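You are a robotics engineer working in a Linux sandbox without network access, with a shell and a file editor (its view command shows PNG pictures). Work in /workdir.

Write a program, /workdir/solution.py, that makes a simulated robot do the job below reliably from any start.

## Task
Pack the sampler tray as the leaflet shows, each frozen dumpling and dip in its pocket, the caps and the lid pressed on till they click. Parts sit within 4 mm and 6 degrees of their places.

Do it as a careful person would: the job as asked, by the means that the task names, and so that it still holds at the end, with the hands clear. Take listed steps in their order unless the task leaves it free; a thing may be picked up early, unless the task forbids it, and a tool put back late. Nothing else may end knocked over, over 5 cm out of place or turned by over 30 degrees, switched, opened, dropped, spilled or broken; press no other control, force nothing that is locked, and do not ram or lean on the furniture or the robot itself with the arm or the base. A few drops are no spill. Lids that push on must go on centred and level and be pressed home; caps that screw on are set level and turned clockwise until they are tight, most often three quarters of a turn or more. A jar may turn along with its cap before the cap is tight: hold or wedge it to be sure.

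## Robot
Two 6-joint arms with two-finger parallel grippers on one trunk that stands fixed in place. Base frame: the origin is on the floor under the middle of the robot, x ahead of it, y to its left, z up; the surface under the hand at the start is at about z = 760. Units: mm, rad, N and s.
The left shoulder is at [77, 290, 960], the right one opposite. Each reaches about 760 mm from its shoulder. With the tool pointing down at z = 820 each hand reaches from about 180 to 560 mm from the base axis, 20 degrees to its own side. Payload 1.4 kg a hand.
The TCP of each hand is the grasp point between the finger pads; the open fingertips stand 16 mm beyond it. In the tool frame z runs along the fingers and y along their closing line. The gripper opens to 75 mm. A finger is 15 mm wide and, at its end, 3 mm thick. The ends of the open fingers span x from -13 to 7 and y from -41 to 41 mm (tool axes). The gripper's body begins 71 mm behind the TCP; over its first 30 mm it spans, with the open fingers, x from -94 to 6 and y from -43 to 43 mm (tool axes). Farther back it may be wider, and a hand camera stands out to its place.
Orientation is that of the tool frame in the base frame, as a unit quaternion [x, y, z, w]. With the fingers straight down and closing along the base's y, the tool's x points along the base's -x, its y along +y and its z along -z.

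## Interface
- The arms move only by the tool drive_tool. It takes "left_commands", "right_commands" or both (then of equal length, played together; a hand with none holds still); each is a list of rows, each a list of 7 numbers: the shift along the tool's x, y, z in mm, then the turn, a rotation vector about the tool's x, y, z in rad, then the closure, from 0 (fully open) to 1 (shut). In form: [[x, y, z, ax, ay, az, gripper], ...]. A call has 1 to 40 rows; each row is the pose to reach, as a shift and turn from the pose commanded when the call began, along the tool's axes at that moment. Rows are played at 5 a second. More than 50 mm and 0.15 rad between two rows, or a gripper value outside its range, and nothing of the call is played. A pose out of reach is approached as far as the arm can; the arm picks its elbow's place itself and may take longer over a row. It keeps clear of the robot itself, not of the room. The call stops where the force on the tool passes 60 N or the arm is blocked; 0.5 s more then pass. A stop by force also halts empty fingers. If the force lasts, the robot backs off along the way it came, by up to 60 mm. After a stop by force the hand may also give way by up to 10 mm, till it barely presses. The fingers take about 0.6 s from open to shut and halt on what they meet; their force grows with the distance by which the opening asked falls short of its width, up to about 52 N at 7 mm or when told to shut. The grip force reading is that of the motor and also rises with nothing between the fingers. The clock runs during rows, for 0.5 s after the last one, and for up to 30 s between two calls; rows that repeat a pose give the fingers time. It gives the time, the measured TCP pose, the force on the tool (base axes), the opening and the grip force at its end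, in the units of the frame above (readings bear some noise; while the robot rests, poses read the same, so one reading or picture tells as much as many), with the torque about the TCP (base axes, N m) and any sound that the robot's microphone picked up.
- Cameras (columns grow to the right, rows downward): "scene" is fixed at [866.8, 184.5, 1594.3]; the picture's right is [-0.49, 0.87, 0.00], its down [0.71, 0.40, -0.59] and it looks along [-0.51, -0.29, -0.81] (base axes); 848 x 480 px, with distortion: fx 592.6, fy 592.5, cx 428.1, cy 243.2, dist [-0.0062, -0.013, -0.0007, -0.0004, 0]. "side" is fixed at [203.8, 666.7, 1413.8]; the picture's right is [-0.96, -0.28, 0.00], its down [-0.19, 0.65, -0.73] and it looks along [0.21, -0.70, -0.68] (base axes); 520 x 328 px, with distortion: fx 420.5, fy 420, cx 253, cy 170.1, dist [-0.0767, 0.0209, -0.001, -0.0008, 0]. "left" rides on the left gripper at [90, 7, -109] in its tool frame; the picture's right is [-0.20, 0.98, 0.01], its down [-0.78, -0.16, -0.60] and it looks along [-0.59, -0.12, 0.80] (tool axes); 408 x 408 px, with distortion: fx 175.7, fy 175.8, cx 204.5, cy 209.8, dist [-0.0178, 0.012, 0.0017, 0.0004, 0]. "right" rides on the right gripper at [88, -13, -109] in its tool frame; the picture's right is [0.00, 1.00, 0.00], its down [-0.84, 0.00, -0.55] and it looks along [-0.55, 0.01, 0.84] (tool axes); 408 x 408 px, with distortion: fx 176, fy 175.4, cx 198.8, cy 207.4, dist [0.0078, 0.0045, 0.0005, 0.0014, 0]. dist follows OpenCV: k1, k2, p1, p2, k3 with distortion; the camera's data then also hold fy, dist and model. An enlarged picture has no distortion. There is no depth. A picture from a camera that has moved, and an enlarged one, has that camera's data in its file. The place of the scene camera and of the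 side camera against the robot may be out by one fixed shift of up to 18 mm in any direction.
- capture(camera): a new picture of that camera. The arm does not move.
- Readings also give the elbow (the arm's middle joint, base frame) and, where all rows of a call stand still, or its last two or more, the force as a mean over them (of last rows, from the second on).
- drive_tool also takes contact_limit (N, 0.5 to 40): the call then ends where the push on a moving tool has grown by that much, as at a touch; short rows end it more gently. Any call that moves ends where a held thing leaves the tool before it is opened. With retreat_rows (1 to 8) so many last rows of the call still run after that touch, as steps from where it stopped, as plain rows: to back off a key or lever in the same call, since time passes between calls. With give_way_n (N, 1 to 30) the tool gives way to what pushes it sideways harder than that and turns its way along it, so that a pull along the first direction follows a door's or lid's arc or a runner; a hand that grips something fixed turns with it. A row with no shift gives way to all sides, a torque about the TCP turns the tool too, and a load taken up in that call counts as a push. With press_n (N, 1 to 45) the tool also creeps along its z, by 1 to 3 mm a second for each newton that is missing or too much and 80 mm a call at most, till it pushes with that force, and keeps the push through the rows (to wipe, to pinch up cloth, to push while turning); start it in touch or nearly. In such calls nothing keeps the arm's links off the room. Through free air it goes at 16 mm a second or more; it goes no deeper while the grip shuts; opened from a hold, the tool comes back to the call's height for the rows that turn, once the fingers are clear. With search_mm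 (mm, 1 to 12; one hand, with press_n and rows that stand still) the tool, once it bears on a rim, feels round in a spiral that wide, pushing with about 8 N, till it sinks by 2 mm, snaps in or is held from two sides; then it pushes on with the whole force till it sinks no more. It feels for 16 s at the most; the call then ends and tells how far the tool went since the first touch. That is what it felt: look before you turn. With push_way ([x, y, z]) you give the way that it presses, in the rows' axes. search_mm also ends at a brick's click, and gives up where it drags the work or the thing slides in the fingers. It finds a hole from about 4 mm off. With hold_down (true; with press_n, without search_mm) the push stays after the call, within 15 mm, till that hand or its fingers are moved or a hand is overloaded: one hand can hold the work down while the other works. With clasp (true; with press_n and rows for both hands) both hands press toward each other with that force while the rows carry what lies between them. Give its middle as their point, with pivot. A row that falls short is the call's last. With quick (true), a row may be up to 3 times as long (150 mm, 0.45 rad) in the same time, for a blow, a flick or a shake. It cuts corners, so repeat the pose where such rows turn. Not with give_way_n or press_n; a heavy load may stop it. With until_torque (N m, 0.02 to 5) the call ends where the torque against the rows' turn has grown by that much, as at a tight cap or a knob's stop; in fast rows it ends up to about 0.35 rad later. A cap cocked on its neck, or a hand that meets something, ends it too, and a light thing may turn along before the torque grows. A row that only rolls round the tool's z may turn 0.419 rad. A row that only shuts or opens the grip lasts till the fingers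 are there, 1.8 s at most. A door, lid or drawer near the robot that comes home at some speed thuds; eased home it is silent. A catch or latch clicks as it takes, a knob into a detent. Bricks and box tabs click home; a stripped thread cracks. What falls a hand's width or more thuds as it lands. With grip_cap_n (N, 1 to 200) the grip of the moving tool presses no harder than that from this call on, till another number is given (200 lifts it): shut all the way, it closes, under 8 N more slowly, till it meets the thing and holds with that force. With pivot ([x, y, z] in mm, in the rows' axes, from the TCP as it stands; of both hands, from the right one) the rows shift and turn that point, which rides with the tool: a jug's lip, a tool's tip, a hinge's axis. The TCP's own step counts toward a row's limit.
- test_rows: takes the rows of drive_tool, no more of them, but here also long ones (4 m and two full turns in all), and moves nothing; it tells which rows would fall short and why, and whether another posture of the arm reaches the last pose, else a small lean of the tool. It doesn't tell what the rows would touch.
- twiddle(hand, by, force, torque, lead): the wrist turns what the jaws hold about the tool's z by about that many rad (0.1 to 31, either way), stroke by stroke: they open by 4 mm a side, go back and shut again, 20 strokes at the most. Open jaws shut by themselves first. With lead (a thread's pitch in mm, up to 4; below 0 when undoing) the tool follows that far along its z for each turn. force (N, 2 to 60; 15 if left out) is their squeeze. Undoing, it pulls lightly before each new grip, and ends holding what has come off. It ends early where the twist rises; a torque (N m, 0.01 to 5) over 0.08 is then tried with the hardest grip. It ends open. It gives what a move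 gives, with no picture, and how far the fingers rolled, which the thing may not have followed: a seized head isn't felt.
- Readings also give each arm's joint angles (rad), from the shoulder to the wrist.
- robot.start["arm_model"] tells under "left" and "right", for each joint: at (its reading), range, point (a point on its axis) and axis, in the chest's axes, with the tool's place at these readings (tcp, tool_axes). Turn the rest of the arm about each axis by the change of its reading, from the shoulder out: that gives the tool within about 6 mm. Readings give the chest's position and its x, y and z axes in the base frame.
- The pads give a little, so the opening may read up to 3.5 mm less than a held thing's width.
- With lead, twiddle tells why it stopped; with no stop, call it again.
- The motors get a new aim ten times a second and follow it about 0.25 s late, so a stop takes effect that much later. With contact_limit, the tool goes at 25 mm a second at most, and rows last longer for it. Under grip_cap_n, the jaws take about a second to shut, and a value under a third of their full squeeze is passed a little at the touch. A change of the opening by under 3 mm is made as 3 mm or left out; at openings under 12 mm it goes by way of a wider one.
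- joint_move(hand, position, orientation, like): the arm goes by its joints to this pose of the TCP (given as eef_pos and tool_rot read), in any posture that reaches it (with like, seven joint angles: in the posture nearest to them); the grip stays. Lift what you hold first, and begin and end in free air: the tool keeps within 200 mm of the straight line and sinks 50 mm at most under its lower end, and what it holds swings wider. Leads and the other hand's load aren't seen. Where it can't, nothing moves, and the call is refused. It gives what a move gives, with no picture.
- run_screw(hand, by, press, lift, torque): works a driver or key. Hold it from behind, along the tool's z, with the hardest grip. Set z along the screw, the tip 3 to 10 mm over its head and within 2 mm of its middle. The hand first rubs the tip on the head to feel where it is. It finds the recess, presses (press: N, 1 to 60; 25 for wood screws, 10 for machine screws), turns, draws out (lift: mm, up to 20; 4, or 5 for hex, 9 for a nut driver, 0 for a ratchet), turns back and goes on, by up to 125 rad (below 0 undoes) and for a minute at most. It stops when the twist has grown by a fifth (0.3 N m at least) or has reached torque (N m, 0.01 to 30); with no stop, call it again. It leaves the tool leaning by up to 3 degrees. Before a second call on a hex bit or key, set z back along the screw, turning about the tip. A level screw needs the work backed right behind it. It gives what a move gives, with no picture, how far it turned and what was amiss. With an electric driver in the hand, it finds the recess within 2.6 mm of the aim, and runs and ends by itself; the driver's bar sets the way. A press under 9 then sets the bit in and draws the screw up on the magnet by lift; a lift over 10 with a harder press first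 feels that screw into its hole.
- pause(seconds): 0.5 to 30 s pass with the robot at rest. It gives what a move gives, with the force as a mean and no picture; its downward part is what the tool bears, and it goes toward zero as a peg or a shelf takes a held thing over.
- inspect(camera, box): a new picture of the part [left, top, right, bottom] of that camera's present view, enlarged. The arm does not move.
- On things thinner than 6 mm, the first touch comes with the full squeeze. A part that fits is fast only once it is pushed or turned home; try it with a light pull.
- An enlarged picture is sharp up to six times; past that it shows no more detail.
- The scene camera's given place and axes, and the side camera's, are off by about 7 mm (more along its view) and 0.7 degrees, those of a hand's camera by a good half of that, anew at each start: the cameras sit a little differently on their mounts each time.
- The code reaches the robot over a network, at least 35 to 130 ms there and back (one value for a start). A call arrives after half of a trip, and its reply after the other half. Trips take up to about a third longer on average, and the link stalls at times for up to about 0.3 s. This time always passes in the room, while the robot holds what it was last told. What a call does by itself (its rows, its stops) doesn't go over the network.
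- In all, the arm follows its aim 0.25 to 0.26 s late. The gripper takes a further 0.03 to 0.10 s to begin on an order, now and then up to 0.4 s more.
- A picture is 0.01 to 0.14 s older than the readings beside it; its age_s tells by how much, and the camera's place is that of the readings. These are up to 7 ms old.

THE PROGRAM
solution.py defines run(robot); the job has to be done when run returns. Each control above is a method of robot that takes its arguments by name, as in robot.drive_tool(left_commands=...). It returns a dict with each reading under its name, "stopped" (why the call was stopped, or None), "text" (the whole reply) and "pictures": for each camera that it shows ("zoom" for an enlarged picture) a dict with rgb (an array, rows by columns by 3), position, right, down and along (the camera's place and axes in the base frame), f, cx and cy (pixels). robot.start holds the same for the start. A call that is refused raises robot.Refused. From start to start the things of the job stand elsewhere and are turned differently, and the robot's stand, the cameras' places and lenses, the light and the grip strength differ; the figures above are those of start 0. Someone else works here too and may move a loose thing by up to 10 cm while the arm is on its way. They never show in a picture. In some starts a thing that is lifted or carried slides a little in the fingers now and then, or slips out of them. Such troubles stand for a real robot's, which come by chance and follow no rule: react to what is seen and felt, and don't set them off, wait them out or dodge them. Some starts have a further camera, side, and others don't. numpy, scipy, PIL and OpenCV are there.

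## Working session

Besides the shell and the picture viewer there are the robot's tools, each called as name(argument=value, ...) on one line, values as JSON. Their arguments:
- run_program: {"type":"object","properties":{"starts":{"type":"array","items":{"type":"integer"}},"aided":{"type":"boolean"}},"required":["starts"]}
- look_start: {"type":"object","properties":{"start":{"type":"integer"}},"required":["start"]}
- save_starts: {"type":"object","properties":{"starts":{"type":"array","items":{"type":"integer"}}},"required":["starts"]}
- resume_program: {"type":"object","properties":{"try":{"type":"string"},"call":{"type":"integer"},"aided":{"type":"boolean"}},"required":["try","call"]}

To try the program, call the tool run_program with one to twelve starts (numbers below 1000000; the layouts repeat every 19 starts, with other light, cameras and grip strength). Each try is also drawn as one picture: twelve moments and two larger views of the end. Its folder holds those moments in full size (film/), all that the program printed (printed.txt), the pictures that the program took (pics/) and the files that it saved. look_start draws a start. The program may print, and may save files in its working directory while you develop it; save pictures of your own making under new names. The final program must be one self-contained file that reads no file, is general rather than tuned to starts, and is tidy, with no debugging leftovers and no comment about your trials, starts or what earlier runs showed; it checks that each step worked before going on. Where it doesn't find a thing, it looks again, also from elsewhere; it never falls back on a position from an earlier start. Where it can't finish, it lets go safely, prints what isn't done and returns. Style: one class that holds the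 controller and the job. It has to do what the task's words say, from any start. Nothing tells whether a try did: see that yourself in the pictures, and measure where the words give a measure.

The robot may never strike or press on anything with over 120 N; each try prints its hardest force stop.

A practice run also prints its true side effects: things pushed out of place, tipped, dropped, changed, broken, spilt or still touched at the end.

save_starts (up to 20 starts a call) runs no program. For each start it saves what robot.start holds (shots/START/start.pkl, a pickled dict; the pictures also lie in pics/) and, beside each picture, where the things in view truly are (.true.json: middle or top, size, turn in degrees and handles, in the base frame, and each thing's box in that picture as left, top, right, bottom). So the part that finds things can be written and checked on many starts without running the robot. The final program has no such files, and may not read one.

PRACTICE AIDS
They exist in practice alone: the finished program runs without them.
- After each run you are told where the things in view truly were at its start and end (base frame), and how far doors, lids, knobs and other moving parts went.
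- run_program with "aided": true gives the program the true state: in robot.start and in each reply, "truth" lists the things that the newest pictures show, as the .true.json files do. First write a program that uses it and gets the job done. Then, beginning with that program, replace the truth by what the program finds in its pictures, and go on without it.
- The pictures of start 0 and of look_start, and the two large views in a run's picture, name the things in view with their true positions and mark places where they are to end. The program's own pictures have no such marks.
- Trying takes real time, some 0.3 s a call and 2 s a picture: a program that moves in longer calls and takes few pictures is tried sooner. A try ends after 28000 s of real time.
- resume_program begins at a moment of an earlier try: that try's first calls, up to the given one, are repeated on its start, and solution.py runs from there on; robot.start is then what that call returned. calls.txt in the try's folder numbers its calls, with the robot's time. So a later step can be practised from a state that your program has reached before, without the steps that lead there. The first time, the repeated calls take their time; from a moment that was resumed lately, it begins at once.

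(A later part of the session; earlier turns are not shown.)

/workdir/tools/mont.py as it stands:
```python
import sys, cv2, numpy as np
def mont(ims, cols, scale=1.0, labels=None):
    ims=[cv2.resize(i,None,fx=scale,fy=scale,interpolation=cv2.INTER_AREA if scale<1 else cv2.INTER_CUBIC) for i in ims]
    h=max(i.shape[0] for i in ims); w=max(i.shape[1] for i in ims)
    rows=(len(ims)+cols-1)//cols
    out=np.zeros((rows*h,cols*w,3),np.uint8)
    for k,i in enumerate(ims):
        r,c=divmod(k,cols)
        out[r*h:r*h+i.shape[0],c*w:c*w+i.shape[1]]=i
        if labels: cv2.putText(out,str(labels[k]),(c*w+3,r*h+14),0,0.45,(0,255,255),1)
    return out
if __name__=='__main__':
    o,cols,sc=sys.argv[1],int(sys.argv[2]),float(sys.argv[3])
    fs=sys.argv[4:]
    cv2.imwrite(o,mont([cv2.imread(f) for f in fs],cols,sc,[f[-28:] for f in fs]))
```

View /workdir/view/a.png

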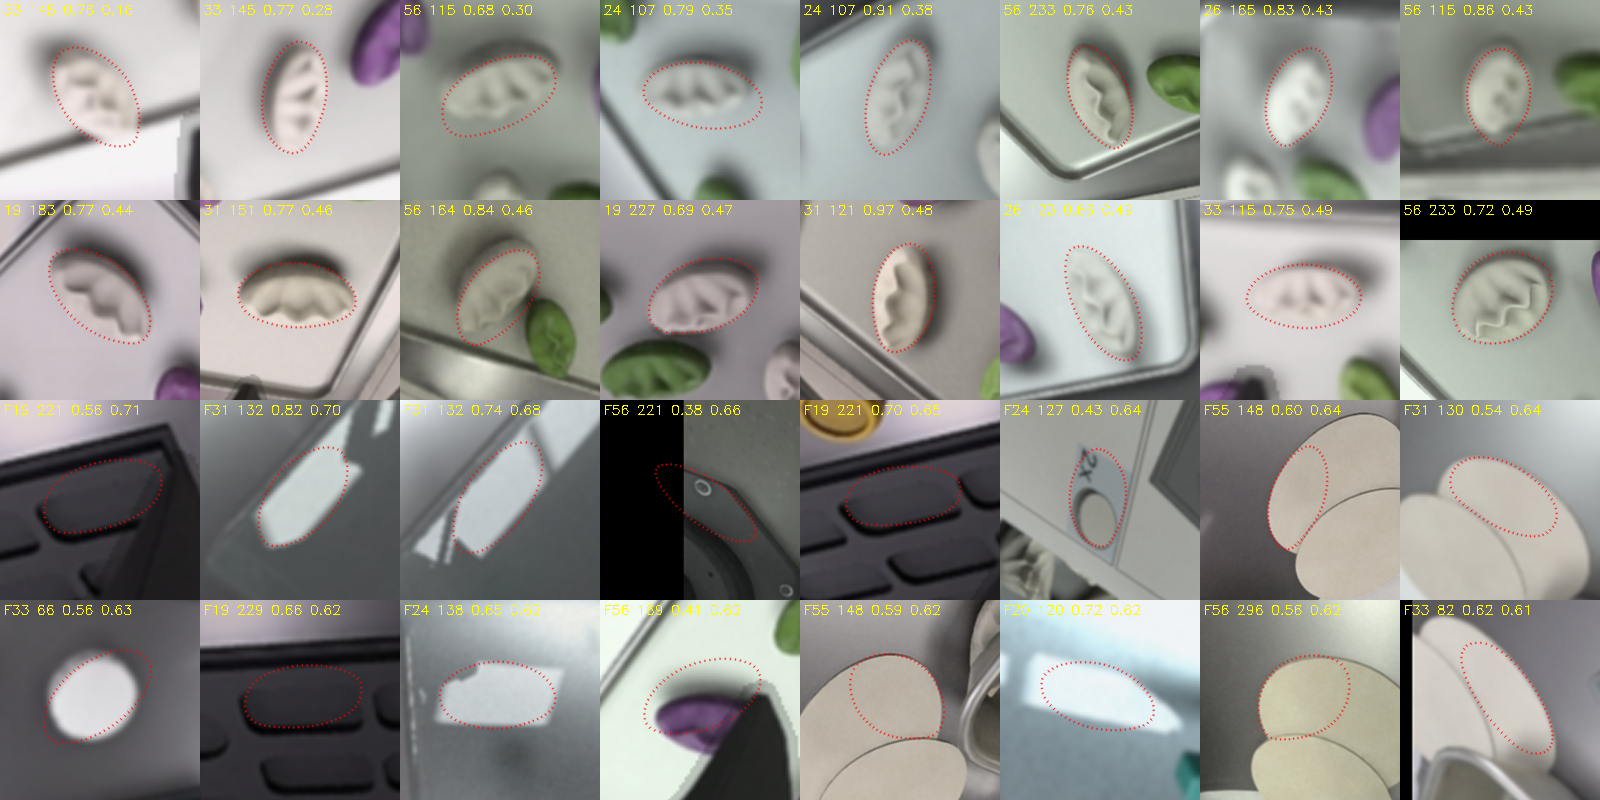

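View /workdir/view/b.png

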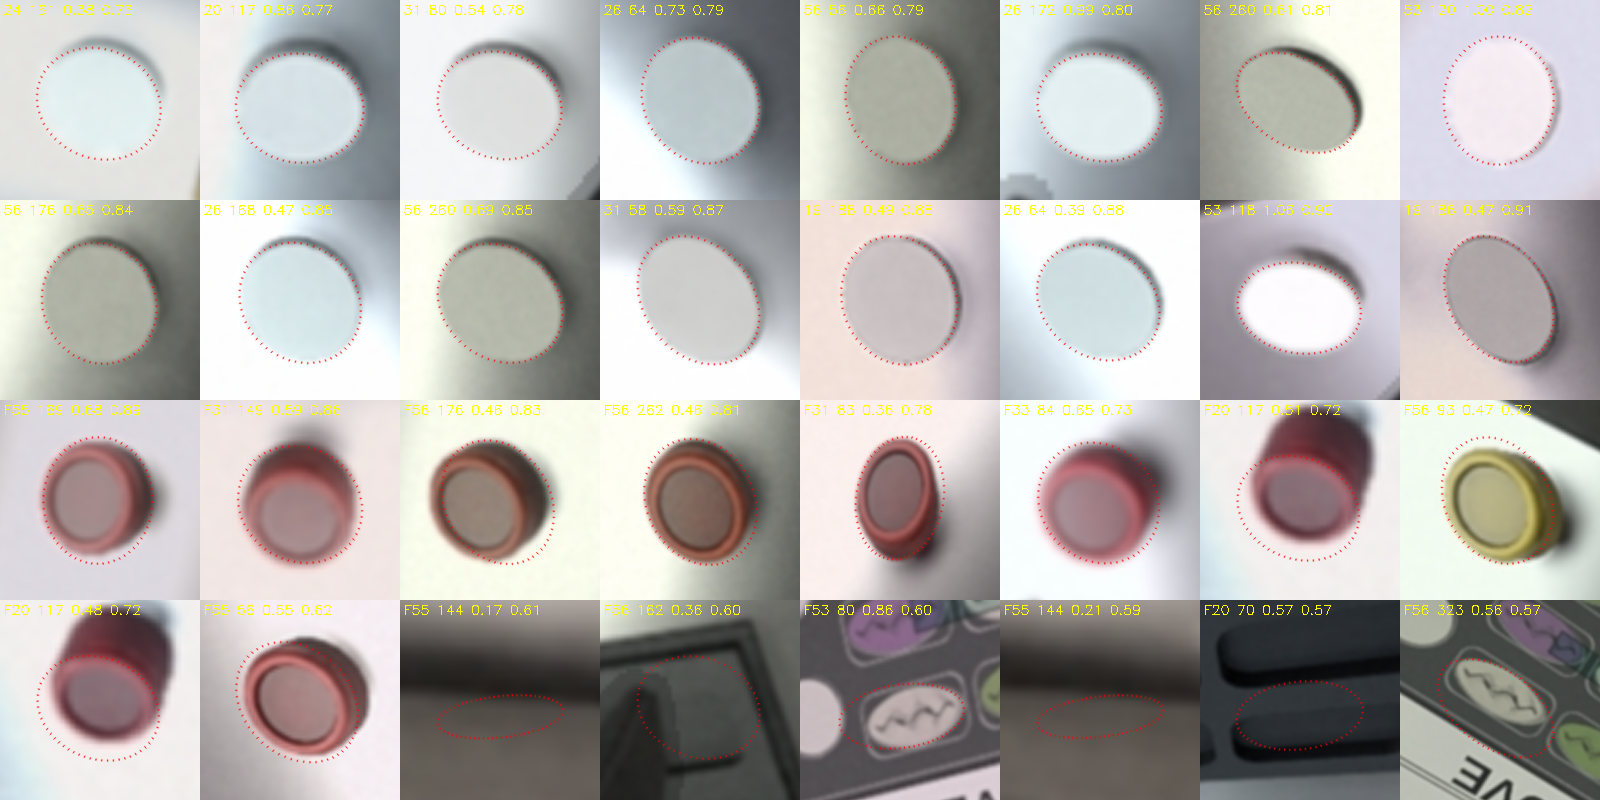

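```bash
cd /workdir && cat tools/t_gath.py; echo ------; cat tools/t_conf.py; echo -----; cat tools/t_conf4.py; echo ----; cat tools/off.py tools/ed.py; ls /tmp/*.pkl; ls tools
```

```text
from off import *
def wide():
    P=Packer.__new__(Packer);P.random=np.random.default_rng(0);P.things=[];P.slots=[]
    for c in pickle.load(open('/tmp/wide016.pkl','rb')):
        P.state=c['state'];v=P.as_view(c['pic']);v.eye=c['eye'];v.clear=np.float32(np.unpackbits(c['clear'])[:v.rgb[...,0].size].reshape(v.rgb.shape[:2]));v.tints=P.tints(v.rgb,c['neutral']);yield P,c,v
kind=KINDS[sys.argv[1]];part=SimpleNamespace(kind=kind,colour=sys.argv[2]);nm={'dumpling':part.colour+' dumpling','pot':part.colour+' dip','cap':'pot cap','lid':'sampler lid'}[kind.name]
TR=[];FA=[]
for P,c,v in wide():
    mid=cast(v,np.array([v.rgb.shape[1::-1]])/2,P.table)[0];cells=mid+corners((-80,0,80),(-80,0,80),[STEEL_FLOOR*(kind is DUMPLING)])
    T=[p for n,p in c['all'] if nm in n];want=[p for p in T if np.abs(p[:2,3]-mid[:2]).max()<115 and sample(v.clear,project(v,P.body_of(kind,p))).min()>.99]
    found=P.comb(v,part.colour,P.outline_of(kind,shift()),cells,np.arange(0,180,10 if kind.turns==2 else 180)*DEG,kind.waist,.62*CELL,1.5);got=[]
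    for rank,pose in enumerate(P.pick_apart(found,15,8)):
        sc=[s for s,p in found if p is pose][0];f=P.refind(v,part,pose);d=[np.linalg.norm((f.pose-p)[:2,3]) for p in T]
        cv=crop(v,P.body_of(kind,f.pose),200,1.6);im=over(img(cv,.9),P,cv,P.outline_of(kind,f.pose),f.pose);lab='%s %d %.2f %.2f'%(c['run'][9:],c['n'],sc,f.support)
        if min(d)<12:
            if any(T[np.argmin(d)] is w for w in want) and np.argmin(d) not in got: got.append(np.argmin(d));TR.append((sc,f.support,rank,im,lab))
        elif f.shown>.6: FA.append((sc,f.support,rank,im,'F'+lab))
    TR+=[(0,0,9,None,'')]*(len(want)-len(got))
t=np.array([x[:3] for x in TR]);f=np.array([x[:3] for x in FA])
print(nm,len(t),'missed',(t[:,2]==9).sum(),'score',np.percentile(t[:,0],[2,5,10,50]),'sup',np.percentile(t[:,1],[2,5,10,50]),'rank90',np.percentile(t[:,2],90),'| false',len(f),'score',np.percentile(f[:,0],[50,90,99]),'sup top',np.sort(f[:,1])[::-1][[0,1,2,4,9,19,39]])
if sys.argv[3:]: A=sorted([x for x in TR if x[2]<9],key=lambda x:x[1])[:16]+sorted(FA,key=lambda x:-x[1])[:16];show([a[3] for a in A],8,sys.argv[3],1,[a[4] for a in A])
------
from off import *
def cases(who,step=1,kind=None):
    C=[c for c in pickle.load(open('/tmp/parts016.pkl','rb')) if c['fit']['who']==who and kind in(None,c['fit']['kind'])]
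    P=Packer.__new__(Packer);P.random=np.random.default_rng(0);P.things=[];P.slots=[]
    for c in C[::step]:
        P.state=c['state'];v=P.as_view(c['pic']);v.eye=c['eye'];v.clear=np.float32(np.unpackbits(c['clear'])[:v.rgb[...,0].size].reshape(v.rgb.shape[:2]));v.tints=P.tints(v.rgb,c['neutral'])
        yield P,c,v,SimpleNamespace(kind=KINDS[c['fit']['kind']],colour=c['fit']['colour'])
if __name__=='__main__':
    R={};rng=np.random.default_rng(0)
    for P,c,v,part in cases(sys.argv[1],int(sys.argv[2])):
        if c['true'] is None or np.linalg.norm((c['true']-c['fit']['start'])[:3,3])>20: continue
        f=P.refind(v,part,c['fit']['start']);a=rng.uniform(0,6.28);g=P.refind(v,part,shift(32*np.cos(a),32*np.sin(a))@c['fit']['start'])
        real=min(np.linalg.norm((g.pose-t)[:2,3]) for t in c['all']+[f.pose])<10
        R.setdefault(part.colour[0]+part.kind.name,[]).append([f.support,f.score,g.support*(not real),g.score*(not real)*(g.support>0),c['n'],int(c['run'][9:])])
    for k,r in R.items():
        r=np.array(r);print(k,len(r),'sup',np.percentile(r[:,0],[0,5,50]),'sc',np.percentile(r[:,1],[0,5,50]),'| false sup',np.percentile(r[:,2],[50,95,100]),'sc',np.percentile(r[:,3],[50,95,100]),r[np.argsort(r[:,1])[:3],4:].astype(int).tolist())
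-----
from t_conf import *
def go(first,later):
    R={};prev=None
    for P,c,v,part in cases('confirm'):
        st=c['fit']['start'];chained=prev is not None and prev[0]==c['run'] and c['n']-prev[1]<11 and np.linalg.norm((st-prev[2])[:2,3])<9
        if c['true'] is None or np.linalg.norm((c['true']-(prev[3] if chained else st))[:3,3])>20: prev=None;continue
        f=P.refind(v,part,prev[3] if chained else st,later if chained else first);p=shift(*f.pose[:3,3])@turn(2,heading(f.pose))
        el=np.arcsin(unit((v.eye-p)[:3,3])[2])/DEG
        if chained: R.setdefault(('w' if part.colour=='white' else '')+part.kind.name+('/low' if el<32 else ''),[]).append(np.r_[(p-c['true'])[:3,3]@p[:3,:3],((heading(p)-heading(c['true']))/DEG+90)%180-90 if part.kind.turns==2 else 0,step_between(prev[3],p)[:3],f.support])
        prev=c['run'],c['n'],c['fit']['pose'],p
    o=[str((first,later))]
    for k,r in sorted(R.items()):
        r=np.array(r)
        if len(r)>8: o.append('  %s %d err %s jump %s max %s sup %s'%(k,len(r),np.sqrt((r[:,:4]**2).mean(0)).round(1),np.sqrt((r[:,4:7]**2).mean(0)).round(1),np.abs(r[:,3:7]).max(0).round(1),np.percentile(r[:,7],[0,10])))
    print('\n'.join(o),flush=True)
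for a in sys.argv[1:]: go(*eval(a))
----
import sys,glob,pickle,time,os
os.environ['OMP_NUM_THREADS']='1';os.environ['OPENBLAS_NUM_THREADS']='1'
sys.path[:0]=['/workdir/tools']
from mont import mont
for f in sorted(glob.glob('/workdir/src/[a-y]_*.py')): SRC=globals().get('SRC','')+open(f).read()
open('/tmp/cat%d.py'%os.getpid(),'w').write(SRC)
exec(compile(SRC,'/tmp/cat%d.py'%os.getpid(),'exec'))
cv2.setNumThreads(1)
np.set_printoptions(precision=2,suppress=True,linewidth=170)
def load(run): return pickle.load(open(glob.glob(f'/workdir/runs/{run}')[0]+'/log.pkl','rb'))
def pics(L,tag=None,c=None): return [e for e in L['log'] if e['kind']=='pic' and tag in(None,e['tag']) and c in(None,e['c'])]
def show(ims,cols,name='a',scale=1,labels=None): cv2.imwrite(f'/workdir/view/{name}.png',mont(ims,cols,scale,labels))
def img(v,g=.7): return np.ascontiguousarray(((v.rgb[...,::-1]/255)**g*255*(.8+.2*v.clear[...,None])).astype(np.uint8))
def over(im,P,v,outline,pose,col=(0,0,255)):
    _,px,n=P.draw(v,outline,pose)
    for a,b in zip(np.clip(px,-999,9999),n): cv2.line(im,tuple(np.int32(a*16)),tuple(np.int32((a+1.5*b)*16)),col,1,cv2.LINE_AA,4)
    return im
def replay(L,P):
    for e in L['log']:
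        if e['kind']=='move': P.take_readings(e['r'])
        else: yield e,P.develop(e['c'],e['pic'])
def calibrated(run,tags=None):
    """Packer with final calibration, views with eyes refined on the tray, truth mapped into its frame."""
    L=load('006_start'+run);P=Packer(SimpleNamespace(start=L['start']));P.state,P.spread=pickle.load(open(f'/workdir/runs/006_start{run}/state.pkl','rb'));V=[]
    for e,v in replay(L,P):
        if tags and e['tag'] not in tags: continue
        v.tag=e['tag'];v.c=e['c'];v.good=False
        if v.hand:
            f=P.align(v,'grey',P.tray_outline,P.tray_pose(),P.tray_spread(v),3)
            if f.support>.7 and f.shown>.3: v.eye=P.tray_pose()@np.linalg.solve(f.pose,v.eye);v.good=True
        V.append(v)
    T=[t for t in L['start']['truth'] if 'tilt' in t];tr=[t for t in T if 'black' in t['name']][0]
    for t in T: t['pose']=shift(*(np.array(t['centre'][:2])-tr['centre'][:2]+P.state[:2]),P.table+t['foot_top_z'][0]-tr['foot_top_z'][0])@turn(2,t['yaw']*DEG)
    return P,V,T
def crop(v,X,size=300,m=1.25):
    px=project(v,X);c=(px.min(0)+px.max(0))/2;r=np.ptp(px,axis=0).max()/2*m;k=size/2/r
    A=np.array([[k,0,size/2-k*c[0]],[0,k,size/2-k*c[1]]])
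    return SimpleNamespace(**{**vars(v),'rgb':np.clip(cv2.warpAffine(v.rgb,A,(size,size),flags=cv2.INTER_CUBIC),0,255),'clear':cv2.warpAffine(v.clear,A,(size,size)),'f':v.f*k,'centre':A@[*v.centre,1],'guides':{}})
RUNS='20 22 24 26 27 28 29 31 32 34 37'.split()
def cached(r):
    s,V,T=pickle.load(open(f'/tmp/views{r}.pkl','rb'));P=Packer.__new__(Packer);P.state=s;P.random=np.random.default_rng(0);P.things=[]
    return P,[SimpleNamespace(**{**v,**{k:np.float32(v[k]) for k in('rgb','tints','clear')}}) for v in V],T
def grey(g,k): return cv2.cvtColor(np.uint8(np.clip(128+(g-np.median(g))*k,0,255)),cv2.COLOR_GRAY2BGR)
KINDS={k.name:k for k in(DUMPLING,POT,CAP,LID)}
def views(run,want=None):
    L=load(run);P=Packer(SimpleNamespace(start=L['start']));P.note=lambda*a:0;P.spy_fit=lambda*a:0;P.L=L
    for n,e in enumerate(L['log']):
        if e['kind']=='move': P.take_readings(e['r']) if 'left_eef_pos' in e['r'] else 0
        elif want is None or want(n+1,e): P.state=e['state'];v=P.develop(e['c'],e['pic']);v.eye=e['eye'].copy();v.n=n+1;yield P,e,v
def sub(f,a,b,n=1):
    f=f if '/' in f else '/workdir/src/'+f
    s=open(f).read();assert s.count(a)>=1,(f,a);assert n==0 or s.count(a)==1,('many',f,a);open(f,'w').write(s.replace(a,b))
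def between(f,a,z,b):
    f=f if '/' in f else '/workdir/src/'+f
    s=open(f).read();i=s.index(a);j=s.index(z,i+1) if z else len(s);open(f,'w').write(s[:i]+b+s[j:])
/tmp/kin3.pkl
/tmp/lag016.pkl
/tmp/parts016.pkl
/tmp/spot.pkl
/tmp/tips.pkl
/tmp/views20.pkl
/tmp/views22.pkl
/tmp/views24.pkl
/tmp/views26.pkl
/tmp/views27.pkl
/tmp/views28.pkl
/tmp/views29.pkl
/tmp/views31.pkl
/tmp/views32.pkl
/tmp/views34.pkl
/tmp/views37.pkl
/tmp/wide016.pkl
bad.py
calls.py
ed.py
kin0.py
kinfit.py
kinfit2.py
lagdata.py
lagshow.py
lg.py
mk.sh
mkwhite.py
mont.py
n.sh
off.py
reach.py
sum.py
t_aim.py
t_br.py
t_cache.py
t_cache2.py
t_cal.py
t_close.py
t_col.py
t_conf.py
t_conf2.py
t_conf3.py
t_conf4.py
t_cons.py
t_gath.py
t_joint.py
t_kin3.py
t_kin4.py
t_kin5.py
t_kin6.py
t_kin7.py
t_kin8.py
t_kin9.py
t_lay.py
t_leaf.py
t_model.py
t_plan.py
t_plate.py
t_plate2.py
t_ramp.py
t_rel.py
t_rel2.py
t_shape.py
t_shape2.py
t_spot.py
t_tip.py
t_tip2.py
t_tip3.py
t_tip4.py
t_tip5.py
t_tray.py
t_w2.py
t_w3.py
t_w4.py
t_white.py
t_z.py
tips.py
trayfit.py
trayfit2.py
vw.py
```

```bash
cd /workdir && cat tools/t_kin8.py; echo -----; cat tools/t_kin9.py; echo ----; cat tools/t_kin3.py; echo ---; cat tools/t_tray.py; cat tools/sum.py tools/bad.py tools/n.sh
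```

```text
import t_kin6
from t_kin6 import *
G['off'][:3]=.5*DEG;G['brot'][:]=.3*DEG,.9*DEG
def fk2(h,s,p):
    q=s['q']+p['off']+p['sag']*s['tq']+p['back']*s['way'];side=SIDE[h]
    radial=p['sh'][0]*np.cos(q[0])-side*p['sh'][1]*np.sin(q[0])
    room=IN[0]*(q[2]-IN[1]) if radial<0 else OUT[0]*(q[2]-OUT[1])
    k=np.clip(room/(abs(radial)+1e-6),0,1)
    o=shift(60,300*side,960)
    return o@nudge(k*np.r_[p['sh'],p['brot'],0])@np.linalg.inv(o)@link_poses(h,q)[-1]
t_kin6.fk=fk2
A=[x for x in sets() if (x[0][-2:],x[2]) in(('24','left'),('26','right'),('31','right'),('53','left'))]
for IN,OUT in zip([(17,0),(17,.1),(20,.2),(23,.25),(20,.1),(15,0),(18,.15),(21,.15)],[(29,.45),(25,.4),(35,.47),(22,.35),(29,.42),(35,.5),(25,.45),(20,.38)]):
    o=[fit(R,h,S,BASE) for run,R,h,S in A];print(IN,OUT,[round(x[0]) for x in o],[np.sqrt((x[1][:,:3]**2).mean()).round(2).item() for x in o],flush=True)
for x in o: p=x[2];print(p['off']/DEG,p['sag']/DEG,p['sh'],p['brot']/DEG)
-----
import t_kin6
from t_kin6 import *
G['off'][:3]=.5*DEG;G['brot'][:]=.3*DEG,.9*DEG
for run,R,h,S in sets():
    if (run[-2:],h) not in(('24','left'),('26','right'),('31','right'),('53','left')): continue
    A=[s for s in S if s['q'][2]>(76 if run[-2:]=='24' else 70 if run[-2:]=='26' else 45)*DEG]
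    keys=BASE;T0=R['S'][0]['T'];sc0=(T0['size'][0]+T0['size'][1])/401.3
    c,r,p=fit(R,h,A,BASE);x=p['x'];print(run,h,len(A),'%.0f'%c,'rms',np.sqrt((r**2).mean(0)),'off',(p['off']/DEG).round(1),'sh',p['sh'].round(1),p['brot']/DEG,x)
    for s in sorted(S,key=lambda s:s['q'][2])[::1+(len(S)>30)][:13]:
        tray=shift(*(np.array(s['T']['centre'][:2])+x[:2]*.5),T0['foot_top_z'][1]+x[2]*.5)@turn(2,(T0['yaw']+x[3]*.4)*DEG)
        seen=s['seen'].copy();seen[:3,3]*=sc0+x[4]*.004
        true=tray@np.linalg.inv(nudge(p['mnt'])@s['mount']@seen);m=fk(h,s,{**p,'sh':np.zeros(3)})
        d=step_between(m,true);R_=m[:3,:3];qm=s['q']+p['off']+p['sag']*s['tq'];m0=link_poses(h,qm)[-1]
        print(s['n'],(s['q']/DEG).round(),'shift',(R_@d[:3]).round(1),(R_@d[3:]/DEG).round(1),'dq',((joints_for(h,m0@nudge(d))-qm)/DEG).round(1),'lin',(np.linalg.solve(s['J'],np.r_[p['sh']@R_,0,0,0])/DEG)[1:4].round(1))
----
from off import *
import re
out={}
for d in sorted(glob.glob('/workdir/runs/01[2-9]_start*')):
    run=os.path.basename(d)
    if not os.path.exists(d+'/notes.txt') or not os.path.exists(d+'/log.pkl'): continue
    F={}
    for l in open(d+'/notes.txt'):
        m=re.match(r'\d+ #(\d+) +tray sup (\S+) shown (\S+) sur (\S+) \[(.*?)\]',l)
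        if m and int(m[1]) not in F and float(m[2])>.86: F[int(m[1])]=(float(m[2]),float(m[3]),np.array(m[5].split(),float))
    if len(F)<20: continue
    L=load(run);P=Packer(SimpleNamespace(start=L['start']));S=[];load_=0
    for n,e in enumerate(L['log']):
        if e['kind']=='move': P.take_readings(e['r'])
        elif n+1 in F:
            P.state=e['state'];h=e['c'];a=P.arms[h];sup,sh,st=F[n+1]
            T=[t for t in e['truth'] or [] if 'black' in t['name']]
            if not T: continue
            seen=np.linalg.solve(P.lens(h).eye,P.tray_pose()@nudge(st*[1,1,1,DEG,DEG,DEG]));seen[:3,3]/=P.scale
            S.append(dict(n=n+1,h=h,q=a.q,way=a.way,seen=seen,sup=sup,shown=sh,T=T[0],gap=a.gap,mount=a.mount,state=P.state))
    out[run]=dict(S=S,q0={h:np.delete(L['start'][h+'_joint angles'],2) for h in SIDE});print(run,len(S),sum(s['h']=='left' for s in S),S[0]['T'],S[-1]['state'][4])
pickle.dump(out,open('/tmp/kin3.pkl','wb'))
---
from off import *
run=sys.argv[1];a=int(sys.argv[2]);ims=[];lab=[];LI={}
N=sorted(int(os.path.basename(f)[1:5]) for f in glob.glob(f'/workdir/runs/{run}/v*_tray.jpg'))
for P,e,v in views(run,lambda n,e:n in N):
    ks=[k for k in P.L['snaps'] if k<v.n]
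    if not ks: continue
    S=pickle.loads(P.L['snaps'][max(ks)]);P.slots,P.things,P.spread=S['slots'],[],S['spread'];old=np.linalg.solve(v.eye,P.tray_pose(([x for x in P.L['log'][v.n:] if x['kind']=='pic']+[e])[0]['state']))
    for i,t in enumerate(P.slots): t.kind=KINDS[t.kind.name];t.lies=LI.get(i)
    for f in e['fits'][:1]: P.things=[SimpleNamespace(kind=KINDS[f['kind']],pose=f['start'])]
    def spy(tag,view,outline,fit,exp): P.f=fit;P.im=over(img(view),P,view,outline,fit.pose)
    P.spy_fit=spy;t0=time.time();v.eye=P.lens(v.hand).eye.copy();ok=P.watch_tray(v);f=P.f
    T=[t for t in e['truth'] if 'black' in t['name']][0];at=np.linalg.solve(P.tray_pose(),P.true_tool(v.hand))[:3,3]*(1,1,0)
    d=step_between(old@shift(*at),np.linalg.solve(v.eye,P.tray_pose())@shift(*at))/[1,1,1,DEG,DEG,DEG]
    if v.n>a: print(v.n,ok,'sup %.2f near %.2f shown %.2f sur %.1f'%(f.support,f.near,f.shown,f.surprise),(P.state[:2]-T['centre'][:2]).round(1),P.state[2].round(1),(P.state[3]/DEG).round(1),T['yaw'],d.round(1),'%.1fs'%(time.time()-t0));ims.append(P.im);lab.append(str(v.n))
    for f in e['fits']:
        if f['who']=='check_slot':
            i=min(range(14),key=lambda i:np.linalg.norm(P.seat(P.slots[i])-f['start']));P.check_slot(v,P.slots[i]);LI[i]=P.slots[i].lies;print('  slot',i,LI[i] is not None and LI[i][:3,3]-P.slots[i].place*P.scale)
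show(ims[-8:],4,'a',1,lab[-8:])
import sys,glob,re
for d in sorted(glob.glob('/workdir/runs/%s*'%sys.argv[1])):
    try: N=open(d+'/notes.txt').read().split('\n')
    except Exception: continue
    c=lambda k:sum(k in l for l in N);st=[l for l in N if ' STEP ' in l]
    print(d[14:],'first',st[0].split()[1] if st else None,'last',st[-1] if st else None,'|',{k:c(k) for k in('SETBACK','RELAY','lost','lower 0','FAR','reach','stopped in','snap','thud','Traceback') if c(k)},open(d+'/printed.txt').read()[-90:].replace('\n','; '))
import sys,re,glob,numpy as np
for d in sorted(glob.glob('/workdir/runs/%s*'%sys.argv[1])):
    N=open(d+'/notes.txt').read().split('\n');print(d[14:]);buf=[]
    for l in N:
        l=re.sub(' +',' ',l.partition(' ')[2])
        if ' STEP ' in l: buf=[l]
        elif 'SETBACK' in l:
            C=[x for x in buf if ' check ' in x];bad=[]
            for x in C:
                m=re.search(r'(\S+) \[(.*)\]',x);v=np.array(m[2].split(),float)
                if float(m[1])<=.5 or np.hypot(*v[:2])>3 or abs(v[5])>4: bad.append(x)
            print('  ',buf[0],'|',' '.join([x.partition(']')[2] for x in buf if 'MOVE' in x])[:34],'| lowers',sum('lower 0' in x for x in buf),'|',(bad or buf[-1:])[0][:int(sys.argv[2]) if sys.argv[2:] else 90],len(bad) or '')
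        else: buf.append(l)
awk -v a=$2 -v b=$3 '{n=substr($2,2)+0} n>=a&&n<=b' /workdir/runs/$1/notes.txt | cut -d' ' -f2- | grep -E "${4:-.}" | tr -s ' ' | cut -c1-${5:-150}
```

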